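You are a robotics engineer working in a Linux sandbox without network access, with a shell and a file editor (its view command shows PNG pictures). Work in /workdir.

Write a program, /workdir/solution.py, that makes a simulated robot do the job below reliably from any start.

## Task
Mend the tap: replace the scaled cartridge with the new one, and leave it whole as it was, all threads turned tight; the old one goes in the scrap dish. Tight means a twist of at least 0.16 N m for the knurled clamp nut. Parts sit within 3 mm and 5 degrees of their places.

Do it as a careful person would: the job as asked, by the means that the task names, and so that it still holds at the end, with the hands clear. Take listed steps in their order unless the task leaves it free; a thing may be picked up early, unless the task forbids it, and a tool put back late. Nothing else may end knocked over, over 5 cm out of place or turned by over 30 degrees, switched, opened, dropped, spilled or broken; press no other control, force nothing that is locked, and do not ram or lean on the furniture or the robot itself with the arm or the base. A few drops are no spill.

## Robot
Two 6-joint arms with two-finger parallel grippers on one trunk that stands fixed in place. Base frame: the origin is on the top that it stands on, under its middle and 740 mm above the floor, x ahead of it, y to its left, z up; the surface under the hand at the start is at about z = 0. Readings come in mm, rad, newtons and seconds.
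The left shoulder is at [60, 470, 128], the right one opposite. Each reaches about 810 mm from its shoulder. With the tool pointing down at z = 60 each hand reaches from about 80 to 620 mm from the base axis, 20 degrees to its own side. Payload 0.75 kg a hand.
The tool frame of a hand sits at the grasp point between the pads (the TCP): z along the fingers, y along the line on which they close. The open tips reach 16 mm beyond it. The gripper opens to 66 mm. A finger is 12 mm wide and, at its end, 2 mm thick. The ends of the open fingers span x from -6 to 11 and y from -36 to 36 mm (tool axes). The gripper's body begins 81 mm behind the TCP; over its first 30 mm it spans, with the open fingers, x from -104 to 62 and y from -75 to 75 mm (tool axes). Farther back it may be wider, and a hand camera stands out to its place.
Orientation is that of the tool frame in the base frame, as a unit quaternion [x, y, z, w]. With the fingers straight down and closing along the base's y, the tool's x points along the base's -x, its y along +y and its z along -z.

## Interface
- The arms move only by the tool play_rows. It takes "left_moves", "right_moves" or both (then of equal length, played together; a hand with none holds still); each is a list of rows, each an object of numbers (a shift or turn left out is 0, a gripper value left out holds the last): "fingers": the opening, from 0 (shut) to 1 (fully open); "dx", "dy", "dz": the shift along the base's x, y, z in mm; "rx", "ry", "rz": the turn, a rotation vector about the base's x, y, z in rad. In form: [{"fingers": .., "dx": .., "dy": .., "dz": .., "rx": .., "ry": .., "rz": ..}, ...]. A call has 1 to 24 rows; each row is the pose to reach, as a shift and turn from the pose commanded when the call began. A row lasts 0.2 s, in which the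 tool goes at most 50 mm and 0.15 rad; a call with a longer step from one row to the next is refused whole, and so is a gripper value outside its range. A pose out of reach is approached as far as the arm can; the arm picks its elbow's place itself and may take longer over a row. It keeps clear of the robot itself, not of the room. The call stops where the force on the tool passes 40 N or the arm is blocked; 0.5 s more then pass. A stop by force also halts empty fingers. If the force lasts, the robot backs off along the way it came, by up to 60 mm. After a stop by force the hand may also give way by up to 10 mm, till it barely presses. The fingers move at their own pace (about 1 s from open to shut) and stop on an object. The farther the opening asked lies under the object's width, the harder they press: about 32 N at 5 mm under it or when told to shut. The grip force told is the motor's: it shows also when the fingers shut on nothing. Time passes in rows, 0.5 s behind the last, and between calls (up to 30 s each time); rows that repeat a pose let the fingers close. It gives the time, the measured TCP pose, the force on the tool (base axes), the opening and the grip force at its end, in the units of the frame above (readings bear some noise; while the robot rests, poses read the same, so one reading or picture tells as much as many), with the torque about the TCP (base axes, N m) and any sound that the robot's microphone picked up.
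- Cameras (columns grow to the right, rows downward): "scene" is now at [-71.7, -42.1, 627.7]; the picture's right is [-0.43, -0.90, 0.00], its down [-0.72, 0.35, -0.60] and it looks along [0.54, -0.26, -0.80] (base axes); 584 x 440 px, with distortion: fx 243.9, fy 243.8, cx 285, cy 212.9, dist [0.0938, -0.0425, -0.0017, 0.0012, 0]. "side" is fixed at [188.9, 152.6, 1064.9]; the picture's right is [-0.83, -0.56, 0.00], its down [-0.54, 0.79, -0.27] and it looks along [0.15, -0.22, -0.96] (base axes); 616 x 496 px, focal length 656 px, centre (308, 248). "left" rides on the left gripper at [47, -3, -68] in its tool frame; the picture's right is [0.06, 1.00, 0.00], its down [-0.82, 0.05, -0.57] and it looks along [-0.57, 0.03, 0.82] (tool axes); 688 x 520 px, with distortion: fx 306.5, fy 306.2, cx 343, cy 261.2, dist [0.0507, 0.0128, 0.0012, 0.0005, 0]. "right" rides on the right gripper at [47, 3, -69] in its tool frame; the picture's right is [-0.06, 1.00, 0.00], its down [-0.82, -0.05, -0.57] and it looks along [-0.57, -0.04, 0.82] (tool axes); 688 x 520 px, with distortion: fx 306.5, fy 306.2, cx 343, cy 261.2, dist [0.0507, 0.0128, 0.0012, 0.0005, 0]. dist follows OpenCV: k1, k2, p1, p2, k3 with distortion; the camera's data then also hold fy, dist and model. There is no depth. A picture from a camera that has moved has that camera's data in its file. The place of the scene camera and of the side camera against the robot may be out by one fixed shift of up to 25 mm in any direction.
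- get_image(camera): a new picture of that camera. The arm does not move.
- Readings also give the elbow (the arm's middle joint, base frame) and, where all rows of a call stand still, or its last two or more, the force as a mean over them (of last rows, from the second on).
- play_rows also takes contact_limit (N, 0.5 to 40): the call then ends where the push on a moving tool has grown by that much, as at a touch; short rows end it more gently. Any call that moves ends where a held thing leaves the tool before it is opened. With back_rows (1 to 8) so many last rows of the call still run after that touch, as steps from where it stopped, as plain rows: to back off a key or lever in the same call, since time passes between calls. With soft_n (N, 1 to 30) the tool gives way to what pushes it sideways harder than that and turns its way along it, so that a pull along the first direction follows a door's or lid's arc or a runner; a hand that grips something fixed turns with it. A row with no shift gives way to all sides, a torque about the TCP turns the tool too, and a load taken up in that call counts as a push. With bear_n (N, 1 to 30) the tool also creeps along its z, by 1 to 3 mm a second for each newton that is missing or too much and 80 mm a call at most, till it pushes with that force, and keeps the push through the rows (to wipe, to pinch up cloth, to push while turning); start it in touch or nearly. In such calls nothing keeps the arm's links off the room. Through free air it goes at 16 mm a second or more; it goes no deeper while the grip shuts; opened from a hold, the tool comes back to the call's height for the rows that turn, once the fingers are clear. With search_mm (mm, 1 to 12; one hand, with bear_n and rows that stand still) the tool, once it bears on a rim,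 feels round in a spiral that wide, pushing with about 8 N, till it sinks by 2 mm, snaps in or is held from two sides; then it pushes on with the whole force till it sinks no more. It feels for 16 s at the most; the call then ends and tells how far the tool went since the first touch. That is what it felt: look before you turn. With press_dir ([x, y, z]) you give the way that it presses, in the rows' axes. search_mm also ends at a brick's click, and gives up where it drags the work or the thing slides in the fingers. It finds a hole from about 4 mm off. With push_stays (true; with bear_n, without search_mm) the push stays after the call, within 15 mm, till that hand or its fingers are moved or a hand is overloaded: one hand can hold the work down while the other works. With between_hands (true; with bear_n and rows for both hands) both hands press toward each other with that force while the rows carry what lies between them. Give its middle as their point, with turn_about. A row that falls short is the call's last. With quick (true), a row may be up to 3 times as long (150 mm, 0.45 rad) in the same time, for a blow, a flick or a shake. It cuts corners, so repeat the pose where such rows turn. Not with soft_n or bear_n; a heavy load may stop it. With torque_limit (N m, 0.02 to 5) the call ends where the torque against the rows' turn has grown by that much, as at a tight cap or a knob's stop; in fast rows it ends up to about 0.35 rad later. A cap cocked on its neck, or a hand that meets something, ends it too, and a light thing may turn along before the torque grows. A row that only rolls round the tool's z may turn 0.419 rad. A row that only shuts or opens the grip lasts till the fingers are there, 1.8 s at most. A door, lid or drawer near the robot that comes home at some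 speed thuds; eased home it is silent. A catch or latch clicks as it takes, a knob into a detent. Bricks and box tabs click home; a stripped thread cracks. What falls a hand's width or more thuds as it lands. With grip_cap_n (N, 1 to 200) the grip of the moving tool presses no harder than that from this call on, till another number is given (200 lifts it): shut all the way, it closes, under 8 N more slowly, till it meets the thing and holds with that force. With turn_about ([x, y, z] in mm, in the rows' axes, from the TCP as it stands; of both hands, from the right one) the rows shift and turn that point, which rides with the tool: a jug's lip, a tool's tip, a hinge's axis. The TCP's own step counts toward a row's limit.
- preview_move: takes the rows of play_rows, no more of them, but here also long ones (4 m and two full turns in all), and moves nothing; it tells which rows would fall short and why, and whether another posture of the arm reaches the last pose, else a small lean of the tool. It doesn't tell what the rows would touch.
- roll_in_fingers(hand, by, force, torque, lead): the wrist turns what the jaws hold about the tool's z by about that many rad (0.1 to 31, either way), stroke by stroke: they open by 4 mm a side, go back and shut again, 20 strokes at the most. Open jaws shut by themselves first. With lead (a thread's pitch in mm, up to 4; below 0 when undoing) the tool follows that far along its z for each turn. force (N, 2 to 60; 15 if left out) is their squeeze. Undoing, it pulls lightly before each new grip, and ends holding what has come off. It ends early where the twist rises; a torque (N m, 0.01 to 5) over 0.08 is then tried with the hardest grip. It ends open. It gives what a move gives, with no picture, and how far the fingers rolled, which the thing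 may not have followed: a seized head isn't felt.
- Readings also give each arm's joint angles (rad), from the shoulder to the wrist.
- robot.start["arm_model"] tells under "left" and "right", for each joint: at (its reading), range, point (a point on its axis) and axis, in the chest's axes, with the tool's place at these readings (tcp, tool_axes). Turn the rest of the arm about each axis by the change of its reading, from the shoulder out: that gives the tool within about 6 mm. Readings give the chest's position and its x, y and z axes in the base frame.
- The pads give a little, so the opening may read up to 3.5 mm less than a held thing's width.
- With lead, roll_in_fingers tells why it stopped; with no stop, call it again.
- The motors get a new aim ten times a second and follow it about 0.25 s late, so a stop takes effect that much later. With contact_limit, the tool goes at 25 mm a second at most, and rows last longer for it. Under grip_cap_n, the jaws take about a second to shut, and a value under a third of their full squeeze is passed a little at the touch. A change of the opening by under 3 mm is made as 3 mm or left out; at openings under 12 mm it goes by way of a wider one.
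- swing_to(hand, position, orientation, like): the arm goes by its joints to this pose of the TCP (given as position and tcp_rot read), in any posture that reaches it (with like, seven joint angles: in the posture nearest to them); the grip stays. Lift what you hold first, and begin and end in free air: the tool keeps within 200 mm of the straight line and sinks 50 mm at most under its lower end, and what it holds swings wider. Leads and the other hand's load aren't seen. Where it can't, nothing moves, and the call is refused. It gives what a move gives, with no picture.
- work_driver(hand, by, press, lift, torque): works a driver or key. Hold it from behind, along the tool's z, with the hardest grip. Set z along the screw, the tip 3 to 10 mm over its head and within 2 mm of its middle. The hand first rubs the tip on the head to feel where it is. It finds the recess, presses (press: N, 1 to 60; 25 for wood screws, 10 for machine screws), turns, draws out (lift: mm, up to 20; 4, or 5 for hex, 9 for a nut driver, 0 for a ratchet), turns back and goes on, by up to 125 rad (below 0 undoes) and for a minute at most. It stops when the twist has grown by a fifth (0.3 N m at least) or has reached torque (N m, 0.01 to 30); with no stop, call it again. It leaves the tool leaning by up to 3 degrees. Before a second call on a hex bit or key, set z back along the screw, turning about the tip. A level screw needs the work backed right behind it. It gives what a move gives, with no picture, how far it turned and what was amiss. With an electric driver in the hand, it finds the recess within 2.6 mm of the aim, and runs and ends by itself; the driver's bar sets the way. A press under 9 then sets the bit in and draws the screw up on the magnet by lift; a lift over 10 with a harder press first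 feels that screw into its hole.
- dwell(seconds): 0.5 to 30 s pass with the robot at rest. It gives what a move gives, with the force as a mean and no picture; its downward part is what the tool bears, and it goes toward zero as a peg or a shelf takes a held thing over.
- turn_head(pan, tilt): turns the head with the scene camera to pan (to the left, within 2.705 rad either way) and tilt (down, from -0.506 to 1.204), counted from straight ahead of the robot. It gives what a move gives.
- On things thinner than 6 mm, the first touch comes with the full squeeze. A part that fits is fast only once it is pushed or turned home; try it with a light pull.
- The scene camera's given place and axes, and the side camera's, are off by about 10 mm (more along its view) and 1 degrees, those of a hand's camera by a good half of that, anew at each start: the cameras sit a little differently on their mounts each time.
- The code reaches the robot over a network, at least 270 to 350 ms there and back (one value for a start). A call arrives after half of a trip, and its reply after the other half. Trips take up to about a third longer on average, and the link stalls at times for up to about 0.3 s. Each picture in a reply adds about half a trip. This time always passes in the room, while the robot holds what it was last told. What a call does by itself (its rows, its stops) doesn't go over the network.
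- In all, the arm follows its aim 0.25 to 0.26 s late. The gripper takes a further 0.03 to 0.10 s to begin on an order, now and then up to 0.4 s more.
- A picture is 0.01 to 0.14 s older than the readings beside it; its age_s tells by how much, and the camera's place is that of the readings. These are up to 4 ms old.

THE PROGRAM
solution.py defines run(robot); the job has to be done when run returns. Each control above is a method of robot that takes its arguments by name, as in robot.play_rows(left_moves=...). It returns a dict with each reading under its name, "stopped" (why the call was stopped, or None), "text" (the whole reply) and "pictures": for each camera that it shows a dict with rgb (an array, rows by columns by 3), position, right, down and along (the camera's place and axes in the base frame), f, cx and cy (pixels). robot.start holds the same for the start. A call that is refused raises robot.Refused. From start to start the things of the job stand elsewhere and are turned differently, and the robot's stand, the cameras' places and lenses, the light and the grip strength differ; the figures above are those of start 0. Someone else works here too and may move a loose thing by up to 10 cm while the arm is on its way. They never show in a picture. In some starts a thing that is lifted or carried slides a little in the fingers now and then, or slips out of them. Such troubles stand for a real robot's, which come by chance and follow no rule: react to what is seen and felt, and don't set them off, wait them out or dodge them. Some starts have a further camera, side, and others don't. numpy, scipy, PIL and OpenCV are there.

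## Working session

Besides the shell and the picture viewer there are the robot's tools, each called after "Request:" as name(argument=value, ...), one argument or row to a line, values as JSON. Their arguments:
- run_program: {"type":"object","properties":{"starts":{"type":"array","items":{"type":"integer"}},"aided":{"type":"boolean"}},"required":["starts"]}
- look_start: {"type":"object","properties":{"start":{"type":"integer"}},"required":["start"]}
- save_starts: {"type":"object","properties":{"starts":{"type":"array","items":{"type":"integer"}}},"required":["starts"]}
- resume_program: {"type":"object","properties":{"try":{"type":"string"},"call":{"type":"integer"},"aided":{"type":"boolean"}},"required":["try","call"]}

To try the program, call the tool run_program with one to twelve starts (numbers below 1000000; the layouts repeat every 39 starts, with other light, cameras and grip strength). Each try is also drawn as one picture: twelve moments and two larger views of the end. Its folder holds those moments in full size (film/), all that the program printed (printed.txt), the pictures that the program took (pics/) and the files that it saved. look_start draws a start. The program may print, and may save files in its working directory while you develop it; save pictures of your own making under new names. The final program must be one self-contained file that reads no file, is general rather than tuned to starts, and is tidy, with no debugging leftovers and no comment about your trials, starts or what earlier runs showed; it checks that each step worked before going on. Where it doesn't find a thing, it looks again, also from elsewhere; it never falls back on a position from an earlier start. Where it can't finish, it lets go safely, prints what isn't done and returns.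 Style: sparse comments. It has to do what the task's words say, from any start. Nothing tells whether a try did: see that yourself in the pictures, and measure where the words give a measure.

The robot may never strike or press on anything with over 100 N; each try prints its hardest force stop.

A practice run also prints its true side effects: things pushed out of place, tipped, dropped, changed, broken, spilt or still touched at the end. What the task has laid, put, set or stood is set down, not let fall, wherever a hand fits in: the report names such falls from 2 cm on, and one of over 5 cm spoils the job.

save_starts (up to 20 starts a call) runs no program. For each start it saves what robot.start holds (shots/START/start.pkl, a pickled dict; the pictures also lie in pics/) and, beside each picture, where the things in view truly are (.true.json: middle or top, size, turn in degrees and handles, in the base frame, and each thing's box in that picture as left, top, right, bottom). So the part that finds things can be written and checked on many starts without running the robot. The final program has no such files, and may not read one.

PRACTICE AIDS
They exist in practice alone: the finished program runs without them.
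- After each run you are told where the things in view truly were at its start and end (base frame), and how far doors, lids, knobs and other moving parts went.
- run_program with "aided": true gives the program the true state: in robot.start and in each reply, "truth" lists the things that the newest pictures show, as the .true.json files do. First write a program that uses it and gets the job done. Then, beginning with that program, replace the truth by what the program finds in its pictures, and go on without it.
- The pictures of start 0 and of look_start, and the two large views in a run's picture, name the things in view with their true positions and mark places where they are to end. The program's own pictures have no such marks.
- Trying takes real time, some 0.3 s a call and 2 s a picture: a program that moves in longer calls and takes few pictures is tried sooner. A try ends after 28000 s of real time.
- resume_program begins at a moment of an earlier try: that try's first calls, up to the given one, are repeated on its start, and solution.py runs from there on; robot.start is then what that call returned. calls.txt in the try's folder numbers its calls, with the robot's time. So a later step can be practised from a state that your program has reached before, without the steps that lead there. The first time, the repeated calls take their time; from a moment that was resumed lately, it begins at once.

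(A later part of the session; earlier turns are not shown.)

Request:
run_program(
  starts=[308,312,313,314,315,316,317,318,319,320,321,322],
)

```text
start 308: the program ran to its end; ended at 1098 s after 583 calls; force stops 0; side effects: none; picture: runs/044_start308/film.png
truly, at the start (base frame, mm): mixer tap body middle [354.0, 133.0, 62.0], turned -123.0 degrees; new cartridge middle [477.0, -31.0, 45.0], turned -69.0 degrees; chrome shroud middle [336.0, 106.0, 129.0], turned -123.0 degrees; tap lever middle [356.0, 136.0, 179.0], turned -123.0 degrees; scrap dish top [278.0, -200.0, 12.0], turned -89.0 degrees; scrap dish middle [278.0, -200.0, 19.0], turned -89.0 degrees; green work board middle [354.0, 52.0, 4.0], turned -89.0 degrees; leaflet middle [635.0, 50.0, 133.0], turned -90.0 degrees; blue pyjama top middle [360.0, 542.0, 36.0], its own corners (two of the hem, then the upper outer ends) [[355.0, 621.0, 5.0], [364.0, 549.0, 5.0], [261.0, 492.0, 5.0], [436.0, 596.0, 5.0]], the middle of its top edge [338.0, 458.0, 9.0], 20% lying open; washing tub middle [350.0, 545.0, 42.0], turned 180.0 degrees
truly, at the end (base frame, mm): mixer tap body middle [351.0, 131.0, 62.0], turned -124.0 degrees; new cartridge middle [332.0, 105.0, 135.0], turned -71.0 degrees; chrome shroud middle [332.0, 105.0, 129.0], turned -125.0 degrees; tap lever middle [352.0, 134.0, 179.0], turned -124.0 degrees; scaled cartridge middle [278.0, -198.0, 49.0], turned -124.0 degrees; scrap dish top [279.0, -199.0, 12.0], turned -89.0 degrees; blue pyjama top middle [360.0, 542.0, 36.0], its own corners (two of the hem, then the upper outer ends) [[355.0, 621.0, 5.0], [364.0, 549.0, 5.0], [261.0, 492.0, 5.0], [436.0, 596.0, 5.0]], the middle of its top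 edge [338.0, 458.0, 9.0], 20% lying open; washing tub middle [350.0, 545.0, 42.0], turned 180.0 degrees; peg tray middle [340.0, -460.0, 15.0], turned -90.0 degrees; peg middle [225.0, -450.0, 8.0], turned -100.0 degrees; scrap dish middle [279.0, -199.0, 19.0], turned -89.0 degrees
Trying again: no clear way for the left hand
Trying again: the shroud isn't where it should be

start 312: the program ran to its end; ended at 1054 s after 575 calls; force stops 0; side effects: none; picture: runs/044_start312/film.png
truly, at the start (base frame, mm): mixer tap body middle [327.0, -35.0, 62.0], turned -96.0 degrees; new cartridge middle [447.0, 86.0, 45.0], turned 37.0 degrees; chrome shroud middle [324.0, -67.0, 129.0], turned -96.0 degrees; tap lever middle [328.0, -32.0, 179.0], turned -96.0 degrees; scrap dish top [285.0, -200.0, 12.0], turned -90.0 degrees; blue pyjama top middle [360.0, 542.0, 36.0], its own corners (two of the hem, then the upper outer ends) [[355.0, 621.0, 5.0], [364.0, 549.0, 5.0], [261.0, 492.0, 5.0], [436.0, 596.0, 5.0]], the middle of its top edge [338.0, 458.0, 9.0], 20% lying open; scrap dish middle [285.0, -200.0, 19.0], turned -90.0 degrees; washing tub middle [350.0, 545.0, 42.0], turned 180.0 degrees; peg tray middle [340.0, -460.0, 15.0], turned -90.0 degrees; peg middle [225.0, -450.0, 8.0], turned -100.0 degrees; green work board middle [365.0, 50.0, 4.0], turned -90.0 degrees
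truly, at the end (base frame, mm): mixer tap body middle [327.0, -36.0, 62.0], turned -97.0 degrees; new cartridge middle [323.0, -69.0, 135.0], turned 34.0 degrees; thrust collar middle [323.0, -69.0, 138.0], turned 30.0 degrees; heat limiter ring middle [323.0, -70.0, 153.0], turned -98.0 degrees; chrome shroud middle [323.0, -69.0, 129.0], turned -97.0 degrees; tap lever middle [327.0, -33.0, 179.0], turned -97.0 degrees; scaled cartridge middle [285.0, -201.0, 49.0], turned -97.0 degrees; scrap dish top [285.0, -200.0, 12.0], turned -90.0 degrees; blue pyjama top middle [360.0, 542.0, 36.0], its own corners (two of the hem, then the upper outer ends) [[355.0, 621.0, 5.0], [364.0, 549.0, 5.0], [261.0, 492.0, 5.0], [436.0, 596.0, 5.0]], the middle of its top edge [338.0, 458.0, 9.0], 20% lying open; washing tub middle [350.0, 545.0, 42.0], turned 180.0 degrees; peg tray middle [340.0, -460.0, 15.0], turned -90.0 degrees; peg middle [225.0, -450.0, 8.0], turned -100.0 degrees; scrap dish middle [285.0, -200.0, 19.0], turned -90.0 degrees

start 313: the program ran to its end; ended at 1107 s after 602 calls; force stops 0; side effects: none; picture: runs/044_start313/film.png
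truly, at the start (base frame, mm): mixer tap body middle [339.0, 115.0, 62.0], turned -124.0 degrees; new cartridge middle [427.0, -55.0, 45.0], turned 37.0 degrees; chrome shroud middle [321.0, 88.0, 129.0], turned -124.0 degrees; tap lever middle [341.0, 118.0, 179.0], turned -124.0 degrees; scrap dish top [285.0, -200.0, 12.0], turned -90.0 degrees; scrap dish middle [285.0, -200.0, 19.0], turned -90.0 degrees; green work board middle [365.0, 50.0, 4.0], turned -90.0 degrees; leaflet middle [635.0, 50.0, 133.0], turned -90.0 degrees
truly, at the end (base frame, mm): mixer tap body middle [338.0, 116.0, 62.0], turned -125.0 degrees; new cartridge middle [320.0, 89.0, 135.0], turned 39.0 degrees; chrome shroud middle [320.0, 89.0, 129.0], turned -128.0 degrees; tap lever middle [341.0, 118.0, 179.0], turned -126.0 degrees; scaled cartridge middle [287.0, -201.0, 49.0], turned -124.0 degrees; scrap dish top [285.0, -200.0, 12.0], turned -90.0 degrees; blue pyjama top middle [360.0, 542.0, 36.0], its own corners (two of the hem, then the upper outer ends) [[355.0, 621.0, 5.0], [364.0, 549.0, 5.0], [261.0, 492.0, 5.0], [436.0, 596.0, 5.0]], the middle of its top edge [338.0, 458.0, 9.0], 20% lying open; washing tub middle [350.0, 545.0, 42.0], turned 180.0 degrees; peg tray middle [340.0, -460.0, 15.0], turned -90.0 degrees; peg middle [225.0, -450.0, 8.0], turned -100.0 degrees; scrap dish middle [285.0, -200.0, 19.0], turned -90.0 degrees
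Trying again: no clear way for the left hand
Trying again: the new cartridge has slid in the fingers

start 314: the program ran to its end; ended at 900 s after 515 calls; force stops 0; side effects: none; picture: runs/044_start314/film.png
truly, at the start (base frame, mm): mixer tap body middle [338.0, 60.0, 62.0], turned -124.0 degrees; new cartridge middle [463.0, -222.0, 45.0], turned 77.0 degrees; chrome shroud middle [319.0, 33.0, 129.0], turned -124.0 degrees; tap lever middle [340.0, 62.0, 179.0], turned -124.0 degrees; scrap dish top [275.0, -286.0, 12.0], turned -91.0 degrees; green work board middle [358.0, -37.0, 4.0], turned -91.0 degrees; scrap dish middle [275.0, -286.0, 19.0], turned -91.0 degrees; leaflet middle [635.0, -50.0, 133.0], turned -90.0 degrees; blue pyjama top middle [360.0, 442.0, 36.0], its own corners (two of the hem, then the upper outer ends) [[355.0, 521.0, 5.0], [364.0, 449.0, 5.0], [261.0, 392.0, 5.0], [436.0, 496.0, 5.0]], the middle of its top edge [338.0, 358.0, 9.0], 20% lying open
truly, at the end (base frame, mm): mixer tap body middle [337.0, 60.0, 62.0], turned -125.0 degrees; new cartridge middle [318.0, 34.0, 135.0], turned 82.0 degrees; chrome shroud middle [318.0, 34.0, 129.0], turned -125.0 degrees; tap lever middle [338.0, 64.0, 179.0], turned -123.0 degrees; scaled cartridge middle [278.0, -280.0, 49.0], turned -127.0 degrees; scrap dish top [275.0, -285.0, 12.0], turned -91.0 degrees; blue pyjama top middle [360.0, 442.0, 36.0], its own corners (two of the hem, then the upper outer ends) [[355.0, 521.0, 5.0], [364.0, 449.0, 5.0], [261.0, 392.0, 5.0], [436.0, 496.0, 5.0]], the middle of its top edge [338.0, 358.0, 9.0], 20% lying open; washing tub middle [350.0, 445.0, 42.0], turned 180.0 degrees; peg tray middle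 [340.0, -560.0, 15.0], turned -90.0 degrees; peg middle [225.0, -550.0, 8.0], turned -100.0 degrees; scrap dish middle [275.0, -285.0, 19.0], turned -91.0 degrees

start 315: the program ran to its end; ended at 984 s after 542 calls; force stops 0; side effects: none; picture: runs/044_start315/film.png
truly, at the start (base frame, mm): mixer tap body middle [385.0, 88.0, 62.0], turned -62.0 degrees; new cartridge middle [336.0, -75.0, 45.0], turned -24.0 degrees; chrome shroud middle [400.0, 59.0, 129.0], turned -62.0 degrees; tap lever middle [383.0, 91.0, 179.0], turned -62.0 degrees; scrap dish top [240.0, -179.0, 12.0], turned -94.0 degrees; scrap dish middle [240.0, -179.0, 19.0], turned -94.0 degrees; green work board middle [337.0, 65.0, 4.0], turned -94.0 degrees; leaflet middle [635.0, 50.0, 133.0], turned -90.0 degrees
truly, at the end (base frame, mm): mixer tap body middle [384.0, 89.0, 62.0], turned -62.0 degrees; new cartridge middle [399.0, 61.0, 135.0], turned -24.0 degrees; chrome shroud middle [399.0, 61.0, 129.0], turned -63.0 degrees; tap lever middle [383.0, 92.0, 179.0], turned -63.0 degrees; scaled cartridge middle [240.0, -176.0, 49.0], turned -62.0 degrees; scrap dish top [240.0, -178.0, 12.0], turned -94.0 degrees; blue pyjama top middle [360.0, 542.0, 36.0], its own corners (two of the hem, then the upper outer ends) [[355.0, 621.0, 5.0], [364.0, 549.0, 5.0], [261.0, 492.0, 5.0], [436.0, 596.0, 5.0]], the middle of its top edge [338.0, 458.0, 9.0], 20% lying open; washing tub middle [350.0, 545.0, 42.0], turned 180.0 degrees; peg tray middle [340.0, -460.0, 15.0], turned -90.0 degrees; peg middle [225.0, -450.0, 8.0], turned -100.0 degrees; scrap dish middle [240.0, -178.0, 19.0], turned -94.0 degrees
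Trying again: the place for the clamp nut is taken

start 316: the program ran to its end; ended at 975 s after 509 calls; force stops 0; side effects: none; picture: runs/044_start316/film.png
truly, at the start (base frame, mm): mixer tap body middle [242.0, 19.0, 62.0], turned -87.0 degrees; new cartridge middle [383.0, -250.0, 45.0], turned 62.0 degrees; chrome shroud middle [244.0, -14.0, 129.0], turned -87.0 degrees; tap lever middle [241.0, 22.0, 179.0], turned -87.0 degrees; scrap dish top [269.0, -301.0, 12.0], turned -85.0 degrees; blue pyjama top middle [360.0, 442.0, 36.0], its own corners (two of the hem, then the upper outer ends) [[355.0, 521.0, 5.0], [364.0, 449.0, 5.0], [261.0, 392.0, 5.0], [436.0, 496.0, 5.0]], the middle of its top edge [338.0, 358.0, 9.0], 20% lying open; washing tub middle [350.0, 445.0, 42.0], turned 180.0 degrees; scrap dish middle [269.0, -301.0, 19.0], turned -85.0 degrees; green work board middle [327.0, -45.0, 4.0], turned -85.0 degrees; leaflet middle [635.0, -50.0, 133.0], turned -90.0 degrees
truly, at the end (base frame, mm): mixer tap body middle [242.0, 18.0, 62.0], turned -87.0 degrees; new cartridge middle [243.0, -15.0, 135.0], turned 62.0 degrees; chrome shroud middle [243.0, -15.0, 129.0], turned -86.0 degrees; tap lever middle [241.0, 21.0, 179.0], turned -86.0 degrees; scaled cartridge middle [269.0, -299.0, 49.0], turned -86.0 degrees; scrap dish top [269.0, -301.0, 12.0], turned -85.0 degrees; blue pyjama top middle [360.0, 442.0, 36.0], its own corners (two of the hem, then the upper outer ends) [[355.0, 521.0, 5.0], [364.0, 449.0, 5.0], [261.0, 392.0, 5.0], [436.0, 496.0, 5.0]], the middle of its top edge [338.0, 358.0, 9.0], 20% lying open; washing tub middle [350.0, 445.0, 42.0], turned 180.0 degrees; peg tray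 middle [340.0, -560.0, 15.0], turned -90.0 degrees; peg middle [225.0, -550.0, 8.0], turned -100.0 degrees; scrap dish middle [269.0, -301.0, 19.0], turned -85.0 degrees

start 317: the program ran to its end; ended at 939 s after 516 calls; force stops 0; side effects: none; picture: runs/044_start317/film.png
truly, at the start (base frame, mm): mixer tap body middle [374.0, 44.0, 62.0], turned -111.0 degrees; new cartridge middle [451.0, -149.0, 45.0], turned -53.0 degrees; chrome shroud middle [363.0, 14.0, 129.0], turned -111.0 degrees; tap lever middle [376.0, 48.0, 179.0], turned -111.0 degrees; scrap dish top [272.0, -179.0, 12.0], turned -89.0 degrees; scrap dish middle [272.0, -179.0, 19.0], turned -89.0 degrees; green work board middle [350.0, 72.0, 4.0], turned -89.0 degrees; leaflet middle [635.0, 97.0, 133.0], turned -89.0 degrees
truly, at the end (base frame, mm): mixer tap body middle [367.0, 44.0, 62.0], turned -116.0 degrees; new cartridge middle [352.0, 15.0, 135.0], turned -58.0 degrees; chrome shroud middle [353.0, 15.0, 129.0], turned -117.0 degrees; tap lever middle [369.0, 47.0, 179.0], turned -117.0 degrees; scaled cartridge middle [276.0, -177.0, 49.0], turned -115.0 degrees; scrap dish top [272.0, -178.0, 12.0], turned -89.0 degrees; blue pyjama top middle [360.0, 542.0, 36.0], its own corners (two of the hem, then the upper outer ends) [[355.0, 621.0, 5.0], [364.0, 549.0, 5.0], [261.0, 492.0, 5.0], [436.0, 596.0, 5.0]], the middle of its top edge [338.0, 458.0, 9.0], 20% lying open; washing tub middle [350.0, 545.0, 42.0], turned 180.0 degrees; peg tray middle [340.0, -460.0, 15.0], turned -90.0 degrees; peg middle [225.0, -450.0, 8.0], turned -100.0 degrees; scrap dish middle [272.0, -178.0, 19.0], turned -89.0 degrees

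start 318: the program ran to its end; ended at 900 s after 519 calls; force stops 0; side effects: none; picture: runs/044_start318/film.png
truly, at the start (base frame, mm): mixer tap body middle [393.0, -41.0, 62.0], turned -128.0 degrees; new cartridge middle [464.0, -207.0, 45.0], turned -55.0 degrees; chrome shroud middle [373.0, -66.0, 129.0], turned -128.0 degrees; tap lever middle [395.0, -38.0, 179.0], turned -128.0 degrees; scrap dish top [271.0, -288.0, 12.0], turned -90.0 degrees; blue pyjama top middle [360.0, 492.0, 36.0], its own corners (two of the hem, then the upper outer ends) [[355.0, 571.0, 5.0], [364.0, 499.0, 5.0], [261.0, 442.0, 5.0], [436.0, 546.0, 5.0]], the middle of its top edge [338.0, 408.0, 9.0], 20% lying open; washing tub middle [350.0, 495.0, 42.0], turned 180.0 degrees; scrap dish middle [271.0, -288.0, 19.0], turned -90.0 degrees; green work board middle [353.0, -39.0, 4.0], turned -90.0 degrees; peg middle [225.0, -500.0, 8.0], turned -100.0 degrees; peg tray middle [340.0, -510.0, 15.0], turned -90.0 degrees; leaflet middle [635.0, 0.0, 133.0], turned -90.0 degrees
truly, at the end (base frame, mm): mixer tap body middle [392.0, -41.0, 62.0], turned -128.0 degrees; new cartridge middle [372.0, -67.0, 135.0], turned -56.0 degrees; chrome shroud middle [373.0, -67.0, 129.0], turned -128.0 degrees; tap lever middle [394.0, -38.0, 179.0], turned -126.0 degrees; scaled cartridge middle [272.0, -287.0, 49.0], turned -127.0 degrees; scrap dish top [271.0, -288.0, 12.0], turned -90.0 degrees; blue pyjama top middle [360.0, 492.0, 36.0], its own corners (two of the hem, then the upper outer ends) [[355.0, 571.0, 5.0], [364.0, 499.0, 5.0], [261.0, 442.0, 5.0], [436.0, 546.0, 5.0]], the middle of its top edge [338.0, 408.0, 9.0], 20% lying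 open; washing tub middle [350.0, 495.0, 42.0], turned 180.0 degrees; peg tray middle [340.0, -510.0, 15.0], turned -90.0 degrees; peg middle [225.0, -500.0, 8.0], turned -100.0 degrees; scrap dish middle [271.0, -288.0, 19.0], turned -90.0 degrees

start 319: the program ran to its end; ended at 1180 s after 672 calls; force stops 0; side effects: none; picture: runs/044_start319/film.png
truly, at the start (base frame, mm): mixer tap body middle [355.0, 64.0, 62.0], turned -106.0 degrees; new cartridge middle [453.0, -93.0, 45.0], turned -122.0 degrees; chrome shroud middle [346.0, 33.0, 129.0], turned -106.0 degrees; tap lever middle [356.0, 68.0, 179.0], turned -106.0 degrees; scrap dish top [268.0, -220.0, 12.0], turned -87.0 degrees; scrap dish middle [268.0, -220.0, 19.0], turned -87.0 degrees; green work board middle [336.0, 33.0, 4.0], turned -87.0 degrees; leaflet middle [632.0, 93.0, 133.0], turned -89.0 degrees
truly, at the end (base frame, mm): mixer tap body middle [355.0, 65.0, 62.0], turned -106.0 degrees; new cartridge middle [345.0, 33.0, 135.0], turned -125.0 degrees; chrome shroud middle [345.0, 34.0, 129.0], turned -110.0 degrees; tap lever middle [354.0, 68.0, 179.0], turned -104.0 degrees; scaled cartridge middle [269.0, -219.0, 49.0], turned -102.0 degrees; scrap dish top [267.0, -220.0, 12.0], turned -87.0 degrees; blue pyjama top middle [360.0, 542.0, 36.0], its own corners (two of the hem, then the upper outer ends) [[355.0, 621.0, 5.0], [364.0, 549.0, 5.0], [261.0, 492.0, 5.0], [436.0, 596.0, 5.0]], the middle of its top edge [338.0, 458.0, 9.0], 20% lying open; washing tub middle [350.0, 545.0, 42.0], turned 180.0 degrees; peg tray middle [340.0, -460.0, 15.0], turned -90.0 degrees; peg middle [225.0, -450.0, 8.0], turned -100.0 degrees; scrap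 dish middle [267.0, -220.0, 19.0], turned -87.0 degrees
Trying again: the scrap dish has been moved
Trying again: the scrap dish has been moved
Trying again: the left arm stopped: stopped in row 6 (left hand): the held thing left the tool; the commanded pose is now the measured one
Trying again: the lever isn't in its place

start 320: the program ran to its end; ended at 993 s after 526 calls; force stops 0; side effects: none; picture: runs/044_start320/film.png
truly, at the start (base frame, mm): mixer tap body middle [350.0, 130.0, 62.0], turned -74.0 degrees; new cartridge middle [445.0, -38.0, 45.0], turned -15.0 degrees; chrome shroud middle [359.0, 99.0, 129.0], turned -74.0 degrees; tap lever middle [349.0, 133.0, 179.0], turned -74.0 degrees; scrap dish top [259.0, -180.0, 12.0], turned -90.0 degrees; peg tray middle [340.0, -460.0, 15.0], turned -90.0 degrees; peg middle [225.0, -450.0, 8.0], turned -100.0 degrees; green work board middle [339.0, 71.0, 4.0], turned -90.0 degrees; leaflet middle [622.0, 87.0, 133.0], turned -92.0 degrees; scrap dish middle [259.0, -180.0, 19.0], turned -90.0 degrees
truly, at the end (base frame, mm): mixer tap body middle [350.0, 130.0, 62.0], turned -73.0 degrees; new cartridge middle [359.0, 99.0, 135.0], turned -15.0 degrees; chrome shroud middle [360.0, 99.0, 129.0], turned -73.0 degrees; tap lever middle [349.0, 133.0, 179.0], turned -73.0 degrees; scaled cartridge middle [259.0, -178.0, 49.0], turned -72.0 degrees; scrap dish top [259.0, -179.0, 12.0], turned -90.0 degrees; blue pyjama top middle [359.0, 542.0, 36.0], its own corners (two of the hem, then the upper outer ends) [[354.0, 621.0, 5.0], [364.0, 549.0, 5.0], [261.0, 493.0, 5.0], [436.0, 597.0, 5.0]], the middle of its top edge [338.0, 458.0, 9.0], 20% lying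 open; washing tub middle [350.0, 545.0, 42.0], turned 180.0 degrees; peg tray middle [340.0, -460.0, 15.0], turned -90.0 degrees; peg middle [225.0, -450.0, 8.0], turned -100.0 degrees; scrap dish middle [259.0, -179.0, 19.0], turned -90.0 degrees

start 321: the program ran to its end; ended at 960 s after 531 calls; force stops 0; side effects: none; picture: runs/044_start321/film.png
truly, at the start (base frame, mm): mixer tap body middle [331.0, 114.0, 62.0], turned -62.0 degrees; new cartridge middle [332.0, -22.0, 45.0], turned 95.0 degrees; chrome shroud middle [346.0, 85.0, 129.0], turned -62.0 degrees; tap lever middle [330.0, 117.0, 179.0], turned -62.0 degrees; scrap dish top [245.0, -177.0, 12.0], turned -94.0 degrees; scrap dish middle [245.0, -177.0, 19.0], turned -94.0 degrees; green work board middle [341.0, 67.0, 4.0], turned -94.0 degrees; blue pyjama top middle [360.0, 542.0, 36.0], its own corners (two of the hem, then the upper outer ends) [[355.0, 621.0, 5.0], [364.0, 549.0, 5.0], [261.0, 492.0, 5.0], [436.0, 596.0, 5.0]], the middle of its top edge [338.0, 458.0, 9.0], 20% lying open; leaflet middle [635.0, 50.0, 133.0], turned -90.0 degrees; washing tub middle [350.0, 545.0, 42.0], turned 180.0 degrees
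truly, at the end (base frame, mm): mixer tap body middle [331.0, 114.0, 62.0], turned -62.0 degrees; new cartridge middle [346.0, 86.0, 135.0], turned 95.0 degrees; chrome shroud middle [346.0, 85.0, 129.0], turned -65.0 degrees; tap lever middle [330.0, 117.0, 179.0], turned -62.0 degrees; scaled cartridge middle [246.0, -176.0, 49.0], turned -62.0 degrees; scrap dish top [245.0, -177.0, 12.0], turned -94.0 degrees; blue pyjama top middle [360.0, 542.0, 36.0], its own corners (two of the hem, then the upper outer ends) [[355.0, 621.0, 5.0], [364.0, 549.0, 5.0], [261.0, 492.0, 5.0], [436.0, 596.0, 5.0]], the middle of its top edge [338.0, 458.0, 9.0], 20% lying open; washing tub middle [350.0, 545.0, 42.0], turned 180.0 degrees; peg tray middle [340.0, -460.0, 15.0], turned -90.0 degrees; peg middle [225.0, -450.0, 8.0], turned -100.0 degrees; scrap dish middle [245.0, -177.0, 19.0], turned -94.0 degrees

start 322: the program ran to its end; ended at 978 s after 526 calls; force stops 0; side effects: none; picture: runs/044_start322/film.png
truly, at the start (base frame, mm): mixer tap body middle [363.0, 155.0, 62.0], turned -124.0 degrees; new cartridge middle [391.0, -141.0, 45.0], turned -80.0 degrees; chrome shroud middle [344.0, 128.0, 129.0], turned -124.0 degrees; tap lever middle [364.0, 157.0, 179.0], turned -124.0 degrees; scrap dish top [268.0, -185.0, 12.0], turned -90.0 degrees; peg tray middle [340.0, -460.0, 15.0], turned -90.0 degrees; peg middle [225.0, -450.0, 8.0], turned -100.0 degrees; green work board middle [348.0, 65.0, 4.0], turned -90.0 degrees; scrap dish middle [268.0, -185.0, 19.0], turned -90.0 degrees; blue pyjama top middle [359.0, 542.0, 36.0], its own corners (two of the hem, then the upper outer ends) [[354.0, 621.0, 5.0], [364.0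, 549.0, 5.0], [261.0, 493.0, 5.0], [436.0, 597.0, 5.0]], the middle of its top edge [338.0, 458.0, 9.0], 20% lying open; washing tub middle [350.0, 545.0, 42.0], turned 180.0 degrees
truly, at the end (base frame, mm): mixer tap body middle [361.0, 155.0, 62.0], turned -125.0 degrees; new cartridge middle [343.0, 128.0, 135.0], turned -81.0 degrees; chrome shroud middle [342.0, 128.0, 129.0], turned -126.0 degrees; tap lever middle [362.0, 158.0, 179.0], turned -124.0 degrees; scaled cartridge middle [270.0, -186.0, 49.0], turned -127.0 degrees; scrap dish top [269.0, -185.0, 12.0], turned -90.0 degrees; blue pyjama top middle [359.0, 542.0, 36.0], its own corners (two of the hem, then the upper outer ends) [[354.0, 621.0, 5.0], [364.0, 549.0, 5.0], [261.0, 493.0, 5.0], [436.0, 597.0, 5.0]], the middle of its top edge [338.0, 458.0, 9.0], 20% lying open; washing tub middle [350.0, 545.0, 42.0], turned 180.0 degrees; peg tray middle [340.0, -460.0, 15.0], turned -90.0 degrees; peg middle [225.0, -450.0, 8.0], turned -100.0 degrees; scrap dish middle [269.0, -185.0, 19.0], turned -90.0 degrees
```

View /workdir/runs/044_start317/film.png

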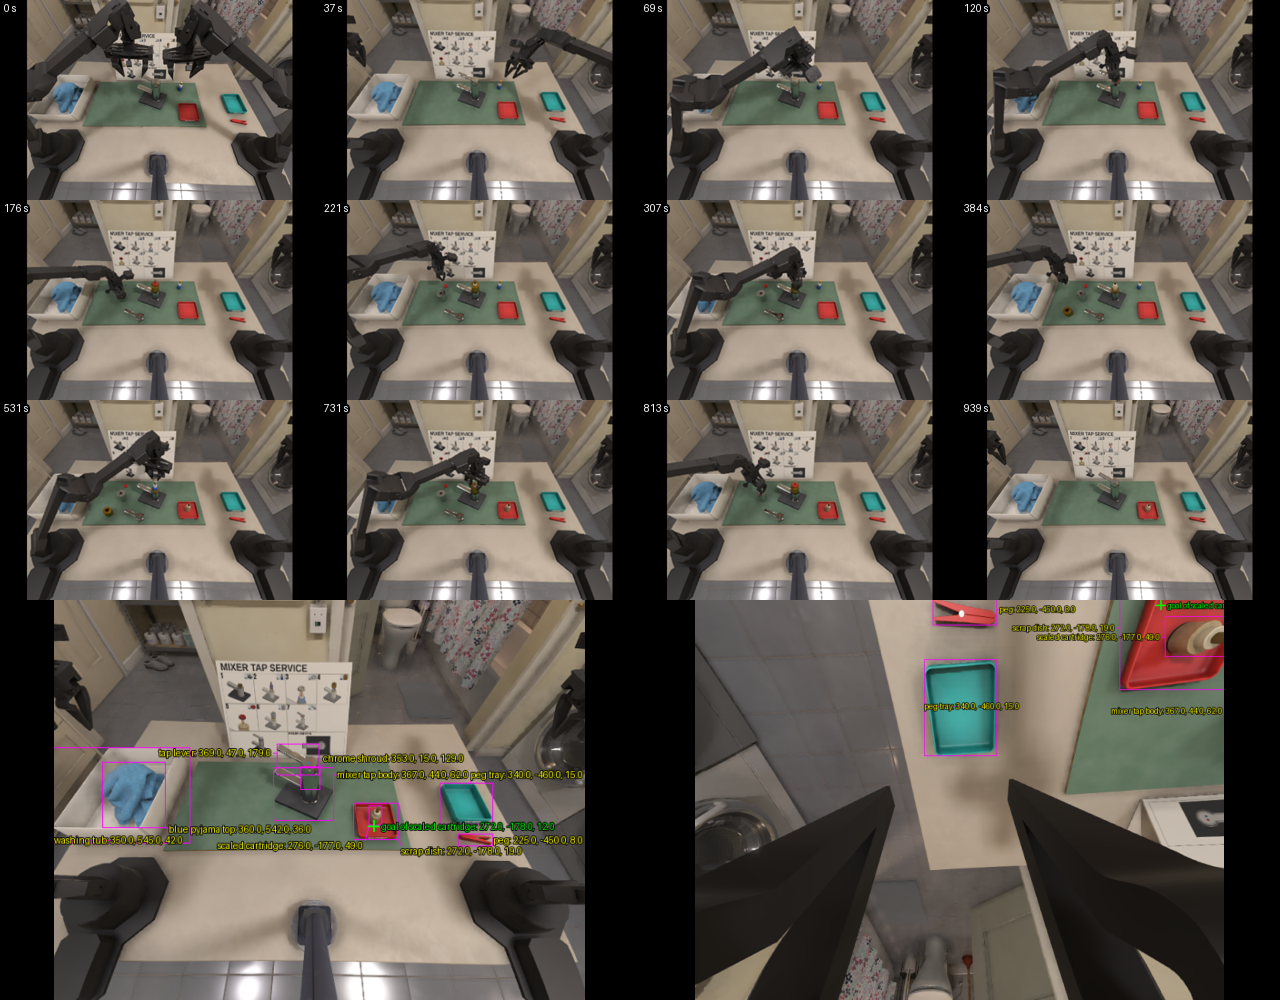

